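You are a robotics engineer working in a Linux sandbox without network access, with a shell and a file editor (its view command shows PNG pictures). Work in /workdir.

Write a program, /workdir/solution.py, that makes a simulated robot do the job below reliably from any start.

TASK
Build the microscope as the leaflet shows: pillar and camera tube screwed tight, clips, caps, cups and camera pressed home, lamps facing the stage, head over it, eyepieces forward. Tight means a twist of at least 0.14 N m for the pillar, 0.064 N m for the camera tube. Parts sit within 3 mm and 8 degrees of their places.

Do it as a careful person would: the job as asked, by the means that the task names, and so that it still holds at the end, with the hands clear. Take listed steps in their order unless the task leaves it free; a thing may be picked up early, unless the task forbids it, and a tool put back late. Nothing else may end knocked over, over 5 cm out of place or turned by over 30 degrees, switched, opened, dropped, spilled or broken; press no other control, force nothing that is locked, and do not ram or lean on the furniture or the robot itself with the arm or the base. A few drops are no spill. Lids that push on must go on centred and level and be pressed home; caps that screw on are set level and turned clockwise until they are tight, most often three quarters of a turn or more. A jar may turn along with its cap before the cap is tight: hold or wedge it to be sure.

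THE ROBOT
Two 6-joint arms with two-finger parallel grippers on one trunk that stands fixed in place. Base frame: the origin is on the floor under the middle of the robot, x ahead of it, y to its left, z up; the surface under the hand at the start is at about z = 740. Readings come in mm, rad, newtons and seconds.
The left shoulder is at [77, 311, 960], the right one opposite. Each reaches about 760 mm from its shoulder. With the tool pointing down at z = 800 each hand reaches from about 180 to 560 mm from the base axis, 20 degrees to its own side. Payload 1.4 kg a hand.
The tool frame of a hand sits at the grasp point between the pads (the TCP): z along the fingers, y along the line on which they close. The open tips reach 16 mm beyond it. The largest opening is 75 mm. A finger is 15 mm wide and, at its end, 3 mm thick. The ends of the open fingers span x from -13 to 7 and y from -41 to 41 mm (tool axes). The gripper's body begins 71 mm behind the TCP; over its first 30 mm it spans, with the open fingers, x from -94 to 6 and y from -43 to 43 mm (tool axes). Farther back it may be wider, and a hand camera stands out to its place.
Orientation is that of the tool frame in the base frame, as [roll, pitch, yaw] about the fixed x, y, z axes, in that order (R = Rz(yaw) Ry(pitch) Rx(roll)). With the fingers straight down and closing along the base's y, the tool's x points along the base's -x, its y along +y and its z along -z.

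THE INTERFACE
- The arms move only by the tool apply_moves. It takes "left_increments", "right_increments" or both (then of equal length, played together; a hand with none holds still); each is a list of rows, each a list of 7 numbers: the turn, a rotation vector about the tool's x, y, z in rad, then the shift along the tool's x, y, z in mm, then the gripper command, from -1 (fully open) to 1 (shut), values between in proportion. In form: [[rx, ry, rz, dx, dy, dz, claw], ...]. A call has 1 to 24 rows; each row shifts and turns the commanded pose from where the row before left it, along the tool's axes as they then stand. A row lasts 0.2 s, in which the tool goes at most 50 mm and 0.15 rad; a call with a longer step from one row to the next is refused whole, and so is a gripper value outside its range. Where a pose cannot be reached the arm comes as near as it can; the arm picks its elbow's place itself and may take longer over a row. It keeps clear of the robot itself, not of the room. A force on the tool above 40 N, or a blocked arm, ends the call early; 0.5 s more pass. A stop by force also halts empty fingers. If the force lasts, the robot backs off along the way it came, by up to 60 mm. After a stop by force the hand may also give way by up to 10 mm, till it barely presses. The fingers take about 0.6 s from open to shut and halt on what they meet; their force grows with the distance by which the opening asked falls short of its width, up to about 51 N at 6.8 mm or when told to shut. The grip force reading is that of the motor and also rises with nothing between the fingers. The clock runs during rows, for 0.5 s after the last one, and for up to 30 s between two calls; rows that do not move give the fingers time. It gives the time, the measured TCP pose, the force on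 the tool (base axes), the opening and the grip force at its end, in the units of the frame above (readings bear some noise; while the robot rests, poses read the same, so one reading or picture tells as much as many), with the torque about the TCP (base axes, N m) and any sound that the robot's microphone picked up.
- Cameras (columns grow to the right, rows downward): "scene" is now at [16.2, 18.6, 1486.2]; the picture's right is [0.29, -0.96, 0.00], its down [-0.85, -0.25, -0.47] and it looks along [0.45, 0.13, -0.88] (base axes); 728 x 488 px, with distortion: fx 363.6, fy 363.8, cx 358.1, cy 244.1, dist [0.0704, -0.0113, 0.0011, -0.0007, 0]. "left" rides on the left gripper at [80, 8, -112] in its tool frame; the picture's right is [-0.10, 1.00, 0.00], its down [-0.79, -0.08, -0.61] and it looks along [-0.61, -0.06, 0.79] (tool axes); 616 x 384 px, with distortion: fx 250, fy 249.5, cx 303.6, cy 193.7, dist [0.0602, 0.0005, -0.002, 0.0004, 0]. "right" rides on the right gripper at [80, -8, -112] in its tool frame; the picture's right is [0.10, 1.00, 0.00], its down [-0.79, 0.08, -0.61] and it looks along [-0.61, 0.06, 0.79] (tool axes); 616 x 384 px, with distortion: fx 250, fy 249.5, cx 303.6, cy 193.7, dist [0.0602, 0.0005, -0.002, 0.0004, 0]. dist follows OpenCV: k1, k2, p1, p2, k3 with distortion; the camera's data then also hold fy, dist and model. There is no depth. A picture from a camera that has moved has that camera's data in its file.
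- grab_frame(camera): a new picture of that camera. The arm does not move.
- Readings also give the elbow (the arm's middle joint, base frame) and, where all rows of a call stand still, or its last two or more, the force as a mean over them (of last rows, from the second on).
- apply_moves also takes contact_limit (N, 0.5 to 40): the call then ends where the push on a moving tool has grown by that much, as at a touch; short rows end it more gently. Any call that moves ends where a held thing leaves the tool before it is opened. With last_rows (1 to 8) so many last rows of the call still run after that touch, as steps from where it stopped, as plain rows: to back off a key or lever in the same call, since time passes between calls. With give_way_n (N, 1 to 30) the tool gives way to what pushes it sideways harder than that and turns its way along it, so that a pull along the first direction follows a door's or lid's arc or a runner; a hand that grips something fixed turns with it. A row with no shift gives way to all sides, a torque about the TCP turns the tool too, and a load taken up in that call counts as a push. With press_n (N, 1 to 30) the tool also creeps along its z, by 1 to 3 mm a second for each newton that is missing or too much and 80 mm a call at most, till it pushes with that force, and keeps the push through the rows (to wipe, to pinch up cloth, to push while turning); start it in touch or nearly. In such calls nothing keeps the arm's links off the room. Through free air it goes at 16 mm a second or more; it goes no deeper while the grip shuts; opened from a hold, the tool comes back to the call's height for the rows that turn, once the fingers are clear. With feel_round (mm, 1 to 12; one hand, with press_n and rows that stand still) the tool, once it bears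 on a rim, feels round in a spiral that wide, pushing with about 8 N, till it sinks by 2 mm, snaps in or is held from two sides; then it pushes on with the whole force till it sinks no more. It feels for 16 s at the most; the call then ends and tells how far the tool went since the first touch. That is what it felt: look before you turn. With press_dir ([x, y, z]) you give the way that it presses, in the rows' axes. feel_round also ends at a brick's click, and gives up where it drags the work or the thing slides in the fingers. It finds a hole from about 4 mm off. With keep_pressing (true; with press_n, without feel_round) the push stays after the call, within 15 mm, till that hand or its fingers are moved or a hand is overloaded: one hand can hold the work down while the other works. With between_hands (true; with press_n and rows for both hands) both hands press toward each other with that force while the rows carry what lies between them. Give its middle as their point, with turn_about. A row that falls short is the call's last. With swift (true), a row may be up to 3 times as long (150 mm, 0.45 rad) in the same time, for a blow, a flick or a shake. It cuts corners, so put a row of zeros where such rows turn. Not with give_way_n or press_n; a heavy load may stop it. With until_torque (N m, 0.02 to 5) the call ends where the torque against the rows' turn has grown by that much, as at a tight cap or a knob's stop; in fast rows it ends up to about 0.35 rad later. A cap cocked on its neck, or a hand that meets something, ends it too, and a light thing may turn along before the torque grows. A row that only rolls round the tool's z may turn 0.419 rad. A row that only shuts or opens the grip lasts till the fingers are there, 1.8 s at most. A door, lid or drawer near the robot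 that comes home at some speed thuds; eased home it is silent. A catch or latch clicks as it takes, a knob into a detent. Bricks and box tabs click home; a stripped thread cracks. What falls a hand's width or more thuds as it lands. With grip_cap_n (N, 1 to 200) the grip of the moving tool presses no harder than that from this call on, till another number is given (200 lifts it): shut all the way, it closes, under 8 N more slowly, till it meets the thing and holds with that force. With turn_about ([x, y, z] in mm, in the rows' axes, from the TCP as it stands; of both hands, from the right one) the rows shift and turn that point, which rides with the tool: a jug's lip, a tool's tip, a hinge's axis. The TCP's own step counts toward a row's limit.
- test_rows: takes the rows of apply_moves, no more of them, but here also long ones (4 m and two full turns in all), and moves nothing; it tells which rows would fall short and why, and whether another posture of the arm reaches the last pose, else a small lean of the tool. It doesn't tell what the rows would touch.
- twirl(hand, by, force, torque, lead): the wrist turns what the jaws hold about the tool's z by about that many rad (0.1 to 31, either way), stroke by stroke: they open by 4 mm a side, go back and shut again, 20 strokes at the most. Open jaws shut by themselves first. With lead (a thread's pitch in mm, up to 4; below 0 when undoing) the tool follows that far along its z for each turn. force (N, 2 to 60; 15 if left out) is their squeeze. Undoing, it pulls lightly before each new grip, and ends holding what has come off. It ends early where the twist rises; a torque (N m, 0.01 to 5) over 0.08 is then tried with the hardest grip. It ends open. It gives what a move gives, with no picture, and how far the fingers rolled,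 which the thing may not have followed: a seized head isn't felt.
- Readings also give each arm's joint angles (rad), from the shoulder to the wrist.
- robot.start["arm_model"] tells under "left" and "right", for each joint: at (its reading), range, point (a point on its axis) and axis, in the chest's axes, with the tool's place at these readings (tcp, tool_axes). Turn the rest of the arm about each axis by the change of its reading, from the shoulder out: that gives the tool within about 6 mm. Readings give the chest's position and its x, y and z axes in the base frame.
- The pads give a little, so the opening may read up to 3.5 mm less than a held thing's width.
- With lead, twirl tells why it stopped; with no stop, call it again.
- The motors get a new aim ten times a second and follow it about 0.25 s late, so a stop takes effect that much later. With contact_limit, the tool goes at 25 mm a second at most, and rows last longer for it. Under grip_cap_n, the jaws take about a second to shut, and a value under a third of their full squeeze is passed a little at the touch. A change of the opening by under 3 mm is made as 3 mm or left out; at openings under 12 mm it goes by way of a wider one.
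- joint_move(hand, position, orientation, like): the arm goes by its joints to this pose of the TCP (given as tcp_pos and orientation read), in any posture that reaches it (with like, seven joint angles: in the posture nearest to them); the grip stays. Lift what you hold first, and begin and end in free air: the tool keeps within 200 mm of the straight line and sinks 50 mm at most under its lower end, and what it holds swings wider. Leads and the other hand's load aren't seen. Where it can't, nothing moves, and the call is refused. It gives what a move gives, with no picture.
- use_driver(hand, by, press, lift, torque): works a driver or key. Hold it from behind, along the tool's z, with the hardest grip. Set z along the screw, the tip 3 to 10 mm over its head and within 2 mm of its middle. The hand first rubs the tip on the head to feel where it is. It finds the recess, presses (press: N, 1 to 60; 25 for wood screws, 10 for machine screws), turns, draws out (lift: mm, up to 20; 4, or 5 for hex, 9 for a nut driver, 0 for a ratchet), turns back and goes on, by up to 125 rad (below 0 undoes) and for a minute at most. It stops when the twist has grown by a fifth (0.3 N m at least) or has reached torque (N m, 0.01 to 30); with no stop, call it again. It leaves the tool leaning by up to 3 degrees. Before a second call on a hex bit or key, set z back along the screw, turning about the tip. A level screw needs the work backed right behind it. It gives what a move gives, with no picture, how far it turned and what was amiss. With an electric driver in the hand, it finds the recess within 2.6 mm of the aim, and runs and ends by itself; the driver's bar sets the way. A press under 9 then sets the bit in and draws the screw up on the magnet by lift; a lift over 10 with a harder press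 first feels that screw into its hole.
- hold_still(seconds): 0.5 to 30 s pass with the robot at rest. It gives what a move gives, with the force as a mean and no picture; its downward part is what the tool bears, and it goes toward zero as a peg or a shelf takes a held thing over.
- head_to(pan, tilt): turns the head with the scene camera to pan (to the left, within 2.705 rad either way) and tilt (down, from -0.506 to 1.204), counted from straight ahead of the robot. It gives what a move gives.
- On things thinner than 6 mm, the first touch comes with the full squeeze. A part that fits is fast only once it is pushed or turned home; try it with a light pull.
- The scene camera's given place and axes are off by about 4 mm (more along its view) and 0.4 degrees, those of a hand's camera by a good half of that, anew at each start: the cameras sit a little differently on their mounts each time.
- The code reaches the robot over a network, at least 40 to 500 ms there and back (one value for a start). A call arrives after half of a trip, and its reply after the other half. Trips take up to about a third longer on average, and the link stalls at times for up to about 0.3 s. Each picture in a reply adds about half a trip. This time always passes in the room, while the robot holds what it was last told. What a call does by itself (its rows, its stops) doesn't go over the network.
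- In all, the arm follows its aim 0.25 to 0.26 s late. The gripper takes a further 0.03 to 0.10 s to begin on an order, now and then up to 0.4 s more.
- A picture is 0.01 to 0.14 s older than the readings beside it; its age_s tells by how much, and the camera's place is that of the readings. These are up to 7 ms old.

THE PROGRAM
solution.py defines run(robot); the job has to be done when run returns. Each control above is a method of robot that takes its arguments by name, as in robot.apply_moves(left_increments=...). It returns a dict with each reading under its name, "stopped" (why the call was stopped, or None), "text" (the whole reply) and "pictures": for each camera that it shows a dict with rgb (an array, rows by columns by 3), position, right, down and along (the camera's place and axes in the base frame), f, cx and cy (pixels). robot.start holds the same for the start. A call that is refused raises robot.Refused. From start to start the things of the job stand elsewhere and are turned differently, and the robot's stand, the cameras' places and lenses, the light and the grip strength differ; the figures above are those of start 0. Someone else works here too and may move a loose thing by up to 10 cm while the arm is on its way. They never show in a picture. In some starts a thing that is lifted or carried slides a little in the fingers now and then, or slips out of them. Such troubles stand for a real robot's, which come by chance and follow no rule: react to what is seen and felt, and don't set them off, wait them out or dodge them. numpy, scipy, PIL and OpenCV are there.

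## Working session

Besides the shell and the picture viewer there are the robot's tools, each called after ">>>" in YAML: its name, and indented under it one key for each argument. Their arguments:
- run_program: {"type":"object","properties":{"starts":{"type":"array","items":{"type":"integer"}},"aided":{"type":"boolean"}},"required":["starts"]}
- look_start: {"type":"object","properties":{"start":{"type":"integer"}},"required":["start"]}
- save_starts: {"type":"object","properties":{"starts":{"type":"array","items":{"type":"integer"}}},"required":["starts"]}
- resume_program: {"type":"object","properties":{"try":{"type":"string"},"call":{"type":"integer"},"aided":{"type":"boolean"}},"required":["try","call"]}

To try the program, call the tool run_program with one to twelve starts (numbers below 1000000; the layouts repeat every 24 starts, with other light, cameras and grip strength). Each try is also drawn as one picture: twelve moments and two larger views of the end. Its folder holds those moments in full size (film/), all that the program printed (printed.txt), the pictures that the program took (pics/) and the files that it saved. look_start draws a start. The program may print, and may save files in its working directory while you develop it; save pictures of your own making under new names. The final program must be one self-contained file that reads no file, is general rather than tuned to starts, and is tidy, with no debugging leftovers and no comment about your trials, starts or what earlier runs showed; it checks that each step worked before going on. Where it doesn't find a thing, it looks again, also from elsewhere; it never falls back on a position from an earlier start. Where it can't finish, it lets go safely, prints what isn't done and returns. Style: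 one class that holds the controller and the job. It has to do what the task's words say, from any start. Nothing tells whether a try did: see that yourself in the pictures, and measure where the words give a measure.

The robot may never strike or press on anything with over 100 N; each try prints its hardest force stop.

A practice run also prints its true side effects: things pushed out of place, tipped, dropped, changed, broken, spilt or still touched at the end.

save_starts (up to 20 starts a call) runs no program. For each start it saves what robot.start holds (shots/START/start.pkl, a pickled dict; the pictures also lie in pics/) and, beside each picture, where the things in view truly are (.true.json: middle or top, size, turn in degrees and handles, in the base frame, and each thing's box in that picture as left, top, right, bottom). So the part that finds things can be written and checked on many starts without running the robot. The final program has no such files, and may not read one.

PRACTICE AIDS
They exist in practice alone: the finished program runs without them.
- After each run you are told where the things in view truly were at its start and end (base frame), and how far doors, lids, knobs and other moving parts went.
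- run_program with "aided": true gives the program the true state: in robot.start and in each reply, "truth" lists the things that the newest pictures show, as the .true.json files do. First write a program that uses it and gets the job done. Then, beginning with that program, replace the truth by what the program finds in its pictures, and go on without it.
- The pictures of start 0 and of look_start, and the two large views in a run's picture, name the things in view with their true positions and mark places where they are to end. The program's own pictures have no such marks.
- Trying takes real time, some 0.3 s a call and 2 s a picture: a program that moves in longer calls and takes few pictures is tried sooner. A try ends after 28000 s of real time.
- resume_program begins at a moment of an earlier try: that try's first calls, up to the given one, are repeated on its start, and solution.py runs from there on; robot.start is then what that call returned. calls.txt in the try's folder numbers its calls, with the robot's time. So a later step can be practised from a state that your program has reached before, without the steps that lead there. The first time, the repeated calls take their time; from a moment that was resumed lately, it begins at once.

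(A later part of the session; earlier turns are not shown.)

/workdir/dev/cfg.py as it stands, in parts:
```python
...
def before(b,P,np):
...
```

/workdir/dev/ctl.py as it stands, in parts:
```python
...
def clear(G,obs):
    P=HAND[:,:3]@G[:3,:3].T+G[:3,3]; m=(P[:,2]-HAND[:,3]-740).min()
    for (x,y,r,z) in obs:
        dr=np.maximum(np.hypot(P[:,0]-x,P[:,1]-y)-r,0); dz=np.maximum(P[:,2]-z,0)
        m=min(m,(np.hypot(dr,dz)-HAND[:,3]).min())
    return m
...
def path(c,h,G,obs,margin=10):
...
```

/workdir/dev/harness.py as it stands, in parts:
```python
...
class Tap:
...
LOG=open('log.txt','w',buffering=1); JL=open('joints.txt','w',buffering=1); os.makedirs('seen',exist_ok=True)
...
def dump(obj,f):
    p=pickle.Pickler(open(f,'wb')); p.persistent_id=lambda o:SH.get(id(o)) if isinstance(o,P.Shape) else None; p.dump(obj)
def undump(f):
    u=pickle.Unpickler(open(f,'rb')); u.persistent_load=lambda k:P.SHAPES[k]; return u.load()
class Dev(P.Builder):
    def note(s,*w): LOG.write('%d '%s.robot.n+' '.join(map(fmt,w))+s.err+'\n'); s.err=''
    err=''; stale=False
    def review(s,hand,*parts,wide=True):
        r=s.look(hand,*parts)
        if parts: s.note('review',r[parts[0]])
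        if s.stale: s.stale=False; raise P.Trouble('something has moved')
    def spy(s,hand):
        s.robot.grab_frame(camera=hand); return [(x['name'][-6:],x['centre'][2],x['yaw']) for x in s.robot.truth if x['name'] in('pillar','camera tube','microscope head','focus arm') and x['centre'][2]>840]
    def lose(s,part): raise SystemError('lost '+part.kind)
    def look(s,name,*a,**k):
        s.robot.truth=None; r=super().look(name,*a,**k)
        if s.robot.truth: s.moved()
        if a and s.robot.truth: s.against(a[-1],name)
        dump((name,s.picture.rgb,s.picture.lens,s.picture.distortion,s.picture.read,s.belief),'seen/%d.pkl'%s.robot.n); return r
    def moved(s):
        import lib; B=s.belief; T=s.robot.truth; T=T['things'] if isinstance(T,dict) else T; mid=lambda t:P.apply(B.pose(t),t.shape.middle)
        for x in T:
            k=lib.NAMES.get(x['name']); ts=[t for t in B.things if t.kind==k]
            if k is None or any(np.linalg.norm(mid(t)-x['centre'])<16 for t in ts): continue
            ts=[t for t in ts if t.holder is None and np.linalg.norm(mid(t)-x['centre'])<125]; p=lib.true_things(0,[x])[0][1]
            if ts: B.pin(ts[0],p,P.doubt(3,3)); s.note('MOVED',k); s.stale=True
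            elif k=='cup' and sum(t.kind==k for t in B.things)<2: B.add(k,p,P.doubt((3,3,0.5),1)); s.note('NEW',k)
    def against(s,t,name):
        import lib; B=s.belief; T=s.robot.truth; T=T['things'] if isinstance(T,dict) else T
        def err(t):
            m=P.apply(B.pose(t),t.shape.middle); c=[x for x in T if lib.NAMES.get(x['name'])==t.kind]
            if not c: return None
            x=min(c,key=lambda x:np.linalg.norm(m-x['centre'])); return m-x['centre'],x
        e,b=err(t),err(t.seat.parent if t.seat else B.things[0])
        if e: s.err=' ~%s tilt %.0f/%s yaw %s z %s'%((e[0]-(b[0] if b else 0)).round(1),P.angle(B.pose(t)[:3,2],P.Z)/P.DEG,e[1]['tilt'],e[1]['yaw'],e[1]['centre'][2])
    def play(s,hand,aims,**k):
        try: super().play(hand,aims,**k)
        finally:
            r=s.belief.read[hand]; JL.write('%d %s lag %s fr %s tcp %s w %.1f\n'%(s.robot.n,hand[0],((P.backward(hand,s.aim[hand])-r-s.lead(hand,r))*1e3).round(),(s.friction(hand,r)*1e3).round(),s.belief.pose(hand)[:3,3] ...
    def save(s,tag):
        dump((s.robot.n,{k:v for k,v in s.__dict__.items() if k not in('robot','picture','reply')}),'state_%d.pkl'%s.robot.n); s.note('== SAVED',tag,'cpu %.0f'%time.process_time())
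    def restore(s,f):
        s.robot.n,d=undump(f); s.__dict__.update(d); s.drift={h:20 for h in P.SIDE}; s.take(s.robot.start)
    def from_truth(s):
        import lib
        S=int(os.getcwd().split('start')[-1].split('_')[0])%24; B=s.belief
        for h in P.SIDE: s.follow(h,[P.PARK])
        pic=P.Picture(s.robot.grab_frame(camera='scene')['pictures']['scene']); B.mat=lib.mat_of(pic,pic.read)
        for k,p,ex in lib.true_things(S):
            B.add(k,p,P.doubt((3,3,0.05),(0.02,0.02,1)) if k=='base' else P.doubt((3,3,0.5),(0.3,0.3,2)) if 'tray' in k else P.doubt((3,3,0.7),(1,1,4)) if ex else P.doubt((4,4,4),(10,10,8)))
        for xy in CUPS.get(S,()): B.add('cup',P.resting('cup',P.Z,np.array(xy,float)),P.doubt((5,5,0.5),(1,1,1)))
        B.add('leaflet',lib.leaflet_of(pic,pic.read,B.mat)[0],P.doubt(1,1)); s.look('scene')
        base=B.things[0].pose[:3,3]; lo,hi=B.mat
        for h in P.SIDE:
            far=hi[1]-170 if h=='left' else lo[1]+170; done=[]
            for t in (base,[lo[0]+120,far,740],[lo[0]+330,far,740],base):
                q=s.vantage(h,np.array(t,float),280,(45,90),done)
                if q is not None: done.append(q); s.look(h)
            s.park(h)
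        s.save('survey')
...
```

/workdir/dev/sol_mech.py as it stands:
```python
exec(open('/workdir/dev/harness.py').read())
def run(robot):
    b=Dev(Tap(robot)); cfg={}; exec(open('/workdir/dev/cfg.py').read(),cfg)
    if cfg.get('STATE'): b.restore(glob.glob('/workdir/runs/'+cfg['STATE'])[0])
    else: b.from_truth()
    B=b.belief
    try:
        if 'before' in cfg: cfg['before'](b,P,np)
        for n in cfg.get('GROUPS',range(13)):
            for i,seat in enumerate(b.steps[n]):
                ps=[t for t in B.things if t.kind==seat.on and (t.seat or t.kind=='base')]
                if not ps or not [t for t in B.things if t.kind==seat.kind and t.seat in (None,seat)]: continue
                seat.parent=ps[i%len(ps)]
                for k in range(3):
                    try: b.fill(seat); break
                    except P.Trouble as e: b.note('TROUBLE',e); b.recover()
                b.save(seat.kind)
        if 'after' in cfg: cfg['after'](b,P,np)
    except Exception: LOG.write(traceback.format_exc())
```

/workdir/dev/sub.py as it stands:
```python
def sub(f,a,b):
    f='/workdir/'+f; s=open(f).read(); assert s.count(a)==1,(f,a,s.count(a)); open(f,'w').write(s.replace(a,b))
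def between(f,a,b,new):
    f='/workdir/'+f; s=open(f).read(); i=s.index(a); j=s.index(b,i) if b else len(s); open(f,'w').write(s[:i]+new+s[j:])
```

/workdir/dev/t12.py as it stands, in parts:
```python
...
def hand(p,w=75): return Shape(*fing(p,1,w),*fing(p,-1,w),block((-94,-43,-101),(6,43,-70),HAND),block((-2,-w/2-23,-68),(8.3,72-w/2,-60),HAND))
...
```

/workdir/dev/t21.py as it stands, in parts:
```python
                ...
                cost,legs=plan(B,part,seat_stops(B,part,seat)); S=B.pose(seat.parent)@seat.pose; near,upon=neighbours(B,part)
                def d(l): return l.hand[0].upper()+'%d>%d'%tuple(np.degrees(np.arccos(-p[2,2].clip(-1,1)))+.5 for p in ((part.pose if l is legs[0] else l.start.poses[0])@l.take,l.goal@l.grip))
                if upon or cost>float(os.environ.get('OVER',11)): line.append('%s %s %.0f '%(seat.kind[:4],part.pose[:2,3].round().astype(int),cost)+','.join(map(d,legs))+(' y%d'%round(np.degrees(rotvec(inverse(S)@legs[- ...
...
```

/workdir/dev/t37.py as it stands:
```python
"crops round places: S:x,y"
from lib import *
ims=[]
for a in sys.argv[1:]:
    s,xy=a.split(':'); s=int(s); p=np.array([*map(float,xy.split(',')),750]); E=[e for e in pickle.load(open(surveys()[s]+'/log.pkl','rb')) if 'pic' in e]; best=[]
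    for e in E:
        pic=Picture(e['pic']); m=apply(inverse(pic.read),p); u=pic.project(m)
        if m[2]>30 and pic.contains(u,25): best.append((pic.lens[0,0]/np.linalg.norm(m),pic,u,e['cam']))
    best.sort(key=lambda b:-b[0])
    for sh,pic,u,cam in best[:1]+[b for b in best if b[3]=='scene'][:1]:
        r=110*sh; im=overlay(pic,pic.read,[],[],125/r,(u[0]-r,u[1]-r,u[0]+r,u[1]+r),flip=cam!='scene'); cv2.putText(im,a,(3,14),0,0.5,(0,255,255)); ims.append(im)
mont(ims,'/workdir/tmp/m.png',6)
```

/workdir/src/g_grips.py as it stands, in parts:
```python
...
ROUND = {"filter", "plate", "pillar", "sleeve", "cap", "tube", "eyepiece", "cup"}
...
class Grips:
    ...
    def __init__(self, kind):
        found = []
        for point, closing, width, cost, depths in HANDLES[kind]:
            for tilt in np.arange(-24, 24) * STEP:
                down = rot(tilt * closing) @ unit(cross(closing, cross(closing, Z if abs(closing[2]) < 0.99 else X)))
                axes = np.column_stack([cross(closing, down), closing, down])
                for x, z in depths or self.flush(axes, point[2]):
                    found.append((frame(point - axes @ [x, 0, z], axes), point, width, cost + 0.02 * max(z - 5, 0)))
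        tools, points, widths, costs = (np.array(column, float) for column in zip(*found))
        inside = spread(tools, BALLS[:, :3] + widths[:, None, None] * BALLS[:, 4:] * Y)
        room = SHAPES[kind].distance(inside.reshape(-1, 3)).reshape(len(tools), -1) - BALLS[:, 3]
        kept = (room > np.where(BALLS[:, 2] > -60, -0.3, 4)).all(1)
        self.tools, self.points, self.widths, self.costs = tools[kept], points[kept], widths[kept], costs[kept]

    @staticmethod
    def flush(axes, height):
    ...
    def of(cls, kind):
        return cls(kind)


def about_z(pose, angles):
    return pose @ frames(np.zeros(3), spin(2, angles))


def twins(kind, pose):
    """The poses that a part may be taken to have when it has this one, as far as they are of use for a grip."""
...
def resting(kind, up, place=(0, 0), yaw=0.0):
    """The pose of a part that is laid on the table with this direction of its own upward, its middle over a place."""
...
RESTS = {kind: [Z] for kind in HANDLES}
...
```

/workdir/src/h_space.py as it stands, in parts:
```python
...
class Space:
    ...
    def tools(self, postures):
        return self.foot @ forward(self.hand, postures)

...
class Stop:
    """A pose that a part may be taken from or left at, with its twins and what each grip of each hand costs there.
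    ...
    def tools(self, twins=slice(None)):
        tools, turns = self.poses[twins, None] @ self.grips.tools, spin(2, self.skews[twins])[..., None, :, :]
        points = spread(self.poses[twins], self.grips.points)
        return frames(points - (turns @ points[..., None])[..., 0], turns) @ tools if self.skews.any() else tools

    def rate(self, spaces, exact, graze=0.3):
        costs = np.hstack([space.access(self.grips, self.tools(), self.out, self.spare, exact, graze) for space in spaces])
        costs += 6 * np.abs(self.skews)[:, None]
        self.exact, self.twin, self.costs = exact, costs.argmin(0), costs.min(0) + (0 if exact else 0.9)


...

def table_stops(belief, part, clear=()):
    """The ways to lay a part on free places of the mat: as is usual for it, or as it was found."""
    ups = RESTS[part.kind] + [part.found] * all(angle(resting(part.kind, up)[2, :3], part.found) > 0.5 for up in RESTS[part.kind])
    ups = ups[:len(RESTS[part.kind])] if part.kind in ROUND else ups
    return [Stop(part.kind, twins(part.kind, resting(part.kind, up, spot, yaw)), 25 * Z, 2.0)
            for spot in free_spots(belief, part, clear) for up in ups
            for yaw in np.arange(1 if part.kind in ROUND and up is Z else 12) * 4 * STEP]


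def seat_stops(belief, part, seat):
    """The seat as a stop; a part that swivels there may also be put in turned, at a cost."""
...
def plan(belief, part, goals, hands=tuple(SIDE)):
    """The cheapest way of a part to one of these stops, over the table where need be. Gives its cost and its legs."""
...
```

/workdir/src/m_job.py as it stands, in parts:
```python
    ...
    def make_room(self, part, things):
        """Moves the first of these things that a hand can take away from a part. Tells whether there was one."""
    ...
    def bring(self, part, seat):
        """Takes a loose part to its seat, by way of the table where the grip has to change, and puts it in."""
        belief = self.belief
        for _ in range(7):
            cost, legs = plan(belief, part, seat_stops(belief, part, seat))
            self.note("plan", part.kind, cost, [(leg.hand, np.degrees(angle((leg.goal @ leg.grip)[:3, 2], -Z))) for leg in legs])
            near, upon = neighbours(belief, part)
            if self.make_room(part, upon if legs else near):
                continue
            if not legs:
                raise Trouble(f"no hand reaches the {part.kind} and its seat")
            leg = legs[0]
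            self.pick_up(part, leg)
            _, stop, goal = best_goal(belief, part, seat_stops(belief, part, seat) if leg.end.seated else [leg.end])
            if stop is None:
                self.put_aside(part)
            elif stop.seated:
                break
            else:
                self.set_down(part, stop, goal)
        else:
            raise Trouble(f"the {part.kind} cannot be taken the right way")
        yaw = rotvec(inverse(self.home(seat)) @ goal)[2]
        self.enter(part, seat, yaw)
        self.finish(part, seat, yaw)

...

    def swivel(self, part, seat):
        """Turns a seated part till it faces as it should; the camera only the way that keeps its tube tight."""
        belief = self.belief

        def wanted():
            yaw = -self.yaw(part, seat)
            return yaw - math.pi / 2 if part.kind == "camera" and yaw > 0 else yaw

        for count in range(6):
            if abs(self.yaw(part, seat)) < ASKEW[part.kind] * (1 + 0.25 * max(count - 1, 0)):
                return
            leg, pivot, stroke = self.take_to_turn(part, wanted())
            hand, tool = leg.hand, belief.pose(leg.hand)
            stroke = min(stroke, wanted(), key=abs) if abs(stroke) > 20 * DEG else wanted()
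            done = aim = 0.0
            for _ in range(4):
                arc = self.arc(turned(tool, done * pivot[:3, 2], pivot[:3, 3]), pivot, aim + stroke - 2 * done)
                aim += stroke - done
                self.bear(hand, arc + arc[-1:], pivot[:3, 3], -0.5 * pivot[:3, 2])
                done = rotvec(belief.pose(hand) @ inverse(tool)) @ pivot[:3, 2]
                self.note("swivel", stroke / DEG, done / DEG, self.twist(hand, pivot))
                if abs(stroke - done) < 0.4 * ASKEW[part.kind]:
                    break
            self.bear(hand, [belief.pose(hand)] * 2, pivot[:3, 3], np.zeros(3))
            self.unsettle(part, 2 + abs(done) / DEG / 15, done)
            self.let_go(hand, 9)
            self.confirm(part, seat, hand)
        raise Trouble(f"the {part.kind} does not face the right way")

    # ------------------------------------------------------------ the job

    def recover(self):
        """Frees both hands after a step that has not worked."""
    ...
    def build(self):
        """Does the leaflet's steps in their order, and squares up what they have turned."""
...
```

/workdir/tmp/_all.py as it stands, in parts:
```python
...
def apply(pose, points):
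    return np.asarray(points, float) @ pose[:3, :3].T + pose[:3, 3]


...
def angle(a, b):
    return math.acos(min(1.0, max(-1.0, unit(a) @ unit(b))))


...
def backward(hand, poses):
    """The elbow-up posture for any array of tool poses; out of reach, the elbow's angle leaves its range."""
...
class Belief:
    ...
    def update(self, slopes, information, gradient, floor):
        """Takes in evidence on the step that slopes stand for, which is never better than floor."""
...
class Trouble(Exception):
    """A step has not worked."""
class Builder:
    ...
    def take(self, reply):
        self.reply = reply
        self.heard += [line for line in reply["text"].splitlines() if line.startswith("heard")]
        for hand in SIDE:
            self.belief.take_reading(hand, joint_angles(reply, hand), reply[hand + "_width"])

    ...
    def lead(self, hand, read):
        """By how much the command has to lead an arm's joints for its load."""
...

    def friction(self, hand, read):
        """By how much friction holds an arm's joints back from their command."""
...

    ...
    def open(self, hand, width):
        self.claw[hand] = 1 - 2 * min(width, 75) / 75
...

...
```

```bash
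cd /workdir/dev; python - <<'EOF'
from sub import *
H='src/h_space.py'; M='src/m_job.py'; G='src/g_grips.py'
between(H,'def table_stops(','    return [Stop(part.kind, twins(part.kind, resting','''def table_stops(belief, part, clear=()):
    """The ways to lay a part on free places of the mat: as is usual for it, or as it lies now."""
    ups, now = RESTS[part.kind], resting(part.kind, belief.pose(part)[2, :3])[2, :3]
    if all(abs(now[2] - up[2]) > 0.3 if part.kind in ROUND else angle(now, resting(part.kind, up)[2, :3]) > 0.5 for up in ups):
        ups = ups + [now]
''')
sub(M,'''            if not legs:
                raise Trouble(f"no hand reaches the {part.kind} and its seat")
''','''            if not legs and self.present(part, seat):
                continue
            if not legs:
                raise Trouble(f"no hand reaches the {part.kind} and its seat")
''')
sub(M,'''            if self.make_room(part, upon if legs else near):
                continue
            if not legs and self.present(part, seat):
                continue
''','''            if self.make_room(part, upon) or (not legs and (self.present(part, seat) or self.make_room(part, near))):
                continue
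''')
sub(M,'''    def swivel(self, part, seat):
        """Turns a seated part till it faces as it should; the camera only the way that keeps its tube tight."""
''','''    def swivel(self, part, seat, goal=0.0):
        """Turns a seated part till it has the goal's yaw; the camera only the way that keeps its tube tight."""
''')
sub(M,'yaw = -self.yaw(part, seat)\n            return','yaw = goal - self.yaw(part, seat)\n            return')
sub(M,'if abs(self.yaw(part, seat)) < ASKEW[part.kind] * (1 + 0.25 * max(count - 1, 0)):','if abs(goal - self.yaw(part, seat)) < ASKEW[part.kind] * (1 + 0.25 * max(count - 1, 0)) + 0.15 * abs(goal):')
sub(M,'''    # ------------------------------------------------------------ the job
''','''    def present(self, part, seat):
        """Turns the head for the time being, if that brings a seat on it within reach. Tells whether it does."""
        belief, head = self.belief, self.belief.of("head")[0]
        pose = head.pose
        for yaw in np.array([30, -30, 60, -60]) * DEG if seat.on in ("head", "tube", "eyepiece") else ():
            head.pose = about_z(head.seat.pose, yaw)
            cost = plan(belief, part, seat_stops(belief, part, seat))[0]
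            head.pose = pose
            if cost < 9:
                self.swivel(head, head.seat, yaw)
                return True
        return False

    # ------------------------------------------------------------ the job
''')
sub('dev/t21.py','''                def d(l):''','''                if not legs and seat.on in('head','tube','eyepiece'):
                    head=B.of('head')[0]
                    for y in (30,-30,60,-60):
                        head.pose=about_z(head.seat.pose,y*DEG); line.append('y%d %.1f'%(y,plan(B,part,seat_stops(B,part,seat))[0])); head.pose=head.seat.pose
                for t in near if not legs else ():
                    c0,l0=plan(B,t,table_stops(B,t,[B.pose(part)[:3,3]])); line.append('aside %s %.1f'%(t.kind,c0))
                    if l0: t.pose=l0[0].goal; cost,legs=plan(B,part,seat_stops(B,part,seat))
                    if legs: line.append('now %.1f'%cost); break
                def d(l):''')
EOF
export OMP_NUM_THREADS=1; (python t21.py 6 11 12 13 19 > ../tmp/r1.txt 2>&1 & python t21.py 16 17 18 7 > ../tmp/r2.txt 2>&1; wait); cat ../tmp/r1.txt ../tmp/r2.txt
```

```text
6 (535,40) 13s: aside head 6.6 | clip [ 744 -333] inf  UPON ['head'] near ['head']
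11 (545,55) 14s: 
12 (478,106) 14s: lamp [691 243] 15 L44>42,R53>38 y90
13 (602,167) 8s: clip [479 578] 12 L40>39,L30>60 y105
19 (443,131) 12s: head [660 -70] 11 R62>97 y-150
16 (541,63) 26s: aside lamp 11.3 | clip [433 493] inf  near ['lamp'] | aside sleeve 2.7 | now 9.2 | head [ 742 -160] 14 R50>54,L23>67
17 (509,153) 13s: aside sleeve 2.7 | now 13.3 | clip [624 606] 13 L52>38 y180 | lamp ?
18 (548,132) 8s: 
7 (492,-14) 10s: 
```

```bash
cd /workdir; df -h . | tail -1; du -sh runs; ls runs/032_start1 runs/032_start1/pics | head -30; head -5 runs/032_start1/calls.txt; cat runs/032_start1/pics/$(ls runs/032_start1/pics | grep json | sed -n 5p) | head -c 600; du -sh runs/031*; tail -2 runs/031*/calls.txt | cut -c1-100
```

```text
/dev/vda        252G  4.2G   78G   6% /
2.6G	runs
runs/032_start1:
__pycache__
calls.txt
film
film.png
joints.txt
log.txt
pics
printed.txt
prog.py
seen
solution.py
state_225.pkl
state_29.pkl

runs/032_start1/pics:
000_left.json
000_left.png
000_right.json
000_right.png
000_scene.json
000_scene.png
005_scene.json
005_scene.png
006_scene.json
006_scene.png
010_left.json
010_left.png
013_left.json
013_left.png
1 5.5 s apply_moves
2 11.0 s apply_moves
3 11.1 s grab_frame
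4 11.6 s grab_frame
5 12.8 s joint_move
{"position": [17.1, 7.4, 1485.0], "right": [0.1157, -0.9933, 0.0], "down": [-0.8858, -0.1032, -0.4524], "along": [0.4494, 0.0524, -0.8918], "f": 308.2, "cx": 358.1, "cy": 244.1, "fy": 308.4, "dist": [0.0704, -0.0113, 0.0011, -0.0007, 0], "model": "radial", "age_s": 0.107}178M	runs/031_start0
139M	runs/031_start1
121M	runs/031_start17
130M	runs/031_start2
174M	runs/031_start21
175M	runs/031_start3tail: option used in invalid context -- 2
```

```bash
cd /workdir/dev; python - <<'EOF'
from sub import *
H='src/h_space.py'; M='src/m_job.py'; G='src/g_grips.py'
sub(H,'''        costs += 6 * np.abs(self.skews)[:, None]
''','''        costs += 6 * np.abs(self.skews)[:, None] + np.where(np.tile(self.grips.weak, len(spaces)) & self.seated, np.inf, 0)
''')
sub(G,'''self.widths, self.costs = tools[kept], points[kept], widths[kept], costs[kept]
''','''self.widths, self.costs = tools[kept], points[kept], widths[kept], costs[kept]
        self.weak = ((self.points - self.tools[:, :3, 3]) * self.tools[:, :3, 2]).sum(1) > 17
''')
sub(M,'''if self.make_room(part, upon) or (not legs and (self.present(part, seat) or self.make_room(part, near))):''','''if self.make_room(part, upon) or self.present(part, seat, min(cost - 3, 12)) or (not legs and self.make_room(part, near)):''')
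sub(M,'''    def present(self, part, seat):
        """Turns the head for the time being, if that brings a seat on it within reach. Tells whether it does."""''','''    def present(self, part, seat, most):
        """Turns the head for the time being, if that brings the cost of filling a seat on it under the most allowed."""''')
sub(M,'''if seat.on in ("head", "tube", "eyepiece") else ():''','''if most > 4 and seat.on in ("head", "eyepiece") else ():''')
sub(M,'if cost < 9:','if cost < most:')
between('dev/harness.py','class Dev(',None,'''class Dev(P.Builder):
    def note(s,*w): LOG.write('%d '%s.robot.n+' '.join(map(fmt,w))+s.err+'\\n'); s.err=''
    err=''
    def spy(s,hand):
        if not AIDED: return ''
        if not s.robot.truth: s.robot.grab_frame(camera=hand)
        return [(x['name'][-6:],x['centre'][2],x['yaw']) for x in s.things() if x['name'] in('pillar','camera tube','microscope head','focus arm') and x['centre'][2]>840]
    def things(s): T=s.robot.truth or []; return T['things'] if isinstance(T,dict) else T
    def look(s,name,*a,**k):
        s.robot.truth=None; r=super().look(name,*a,**k); p=s.view.picture
        if a and s.robot.truth: s.against(a[-1] if a[-1].holder is not None or a[0].holder is None else a[0])
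        dump((name,p.rgb,p.lens,p.distortion,p.read,s.belief),'seen/%d.pkl'%s.robot.n)
        if AIDED: TRUTH[s.robot.n]=s.things()
        return r
    def miss(s,t,T):
        B=s.belief; m=P.apply(B.pose(t),t.shape.middle); c=[x for x in T if NAMES.get(x['name'])==t.kind]
        if not c: return None
        x=min(c,key=lambda x:np.linalg.norm(m-x['centre'])); return m-x['centre'],x
    def against(s,t):
        B=s.belief; T=s.things(); e,b=s.miss(t,T),s.miss(t.seat.parent if t.seat else B.things[1],T)
        if e: s.err=' ~%s t%.0f/%s y%s z%s'%((e[0]-(b[0] if b else 0)).round(1),P.angle(B.pose(t)[:3,2],P.Z)/P.DEG,e[1]['tilt'],e[1]['yaw'],e[1]['centre'][2])
    def search(s,everywhere):
        s.note('SEARCH',everywhere,[t.kind for t in s.belief.things if t.lost]); n=s.robot.n; lost=[t for t in s.belief.things if t.lost]; super().search(everywhere); P.TRACE.clear()
        T=[x for k,v in TRUTH.items() if k>n for x in v]; b=s.miss(s.belief.things[1],T); out=[]
        for t in lost:
            e=None if t.lost else s.miss(t,T)
            if t.lost or (e and np.linalg.norm(e[0]-(b[0] if b else 0))>7): out.append(t.kind+(' LOST' if t.lost else str(e[0].round())))
        import resource; s.note('SEARCHED',out,'MB',resource.getrusage(0).ru_maxrss//1024); s.save('search')
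    def play(s,hand,aims,**k):
        try: super().play(hand,aims,**k)
        finally:
            r=s.belief.read[hand]; JL.write('%d %s lag %s fr %s tcp %s w %.1f f %s\\n'%(s.robot.n,hand[0],((P.backward(hand,s.aim[hand])-r-s.lead(hand,r))*1e3).round(),(s.friction(hand,r)*1e3).round(),s.belief.pose(hand)[:3,3],s.belief.width[hand],np.array(s.reply[hand+'_wrist_force'])))
        if time.time()>T0+s.limit*60: raise SystemExit
    limit=999
    def save(s,tag):
        dump((s.robot.n,{k:v for k,v in s.__dict__.items() if k not in('robot','view','reply','setbacks')}),'state_%d.pkl'%s.robot.n); pickle.dump(TRUTH,open('truth.pkl','wb'))
        s.note('== SAVED',tag,'clock %.0f cpu %.0f real %.0f'%(s.reply['clock'],time.process_time(),time.time()-T0))
    def restore(s,f):
        s.robot.n,d=undump(f); s.__dict__.update(d); s.drift={h:20 for h in P.SIDE}; s.take(s.robot.start)
    def achieve(s,seat):
        if seat.kind in s.skip and seat.part is None: return None
        n=s.robot.n
        try: why=super().achieve(seat)
        except Exception:
            LOG.write('CRASH '+traceback.format_exc()); why='crash'
            try: s.recover()
            except Exception: LOG.write('CRASH '+traceback.format_exc())
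        if s.robot.n>n or why: s.note('== FAILED' if why else '== DONE',seat.kind,why or ''); s.save(seat.kind)
        return why if seat.kind in('pillar','sleeve','arm','head') and seat.part is None else None
    skip=()
TRUTH={}; T0=time.time(); AIDED=False
NAMES={'microscope base':'base','blue filter':'filter','stage plate':'plate','spot lamp':'lamp','spacer sleeve':'sleeve','focus arm':'arm','microscope head':'head','eyepiece':'eyepiece','stage clip':'clip','pillar':'pillar','pillar cap':'cap','camera tube':'tube','microscope camera':'camera','eye cup':'cup'}
''')
open('/workdir/dev/sol_mech.py','w').write('''exec(open('/workdir/dev/harness.py').read())
def run(robot):
    global AIDED
    AIDED='truth' in robot.start; b=Dev(Tap(robot)); cfg={}; exec(open('/workdir/dev/cfg.py').read(),cfg)
    b.limit=cfg.get('LIMIT',999); S=int(os.getcwd().split('start')[-1].split('_')[0])
    if cfg.get('STATE'): b.restore(glob.glob('/workdir/runs/'+cfg['STATE'])[0]); b.survey=lambda:None
    try:
        if 'before' in cfg: cfg['before'](b,P,np,S)
        b.build(); b.note('== END')
    except SystemExit: b.note('== TIME UP')
    except Exception: LOG.write('CRASH '+traceback.format_exc())
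''')
open('/workdir/dev/cfg.py','w').write('LIMIT=14\n')
EOF
cp sol_mech.py ../solution.py; OMP_NUM_THREADS=1 python t21.py 13 18 12
```

```text
13 (602,167) 10s: clip [479 578] 12 L40>39,L30>60 y105 | y30 inf | y-30 1.7 | y60 inf | y-60 1.3 | cup [ 473 -293] inf  near []
18 (548,132) 7s: cup [ 769 -217] 13 R54>53,L37>58
12 (478,106) 13s: lamp [691 243] 15 L44>42,R53>38 y90
```

```bash
cd /workdir/dev; python - <<'EOF'
from sub import *
sub('dev/harness.py',"if time.time()>T0+s.limit*60: raise SystemExit","if time.time()>T0+s.limit*60 or os.path.getsize('/workdir/tmp/crashes')>=s.crashes: raise SystemExit")
sub('dev/harness.py',"    limit=999\n","    limit=999; crashes=7\n")
sub('dev/harness.py',"why='crash'\n","why='crash'; open('/workdir/tmp/crashes','a').write('x')\n")
open('/workdir/dev/cfg.py','w').write('LIMIT=75\n')
EOF
: > ../tmp/crashes; free -m | head -2
```

```text
               total        used        free      shared  buff/cache   available
Mem:            3984         334        3327          13         555        3650
```

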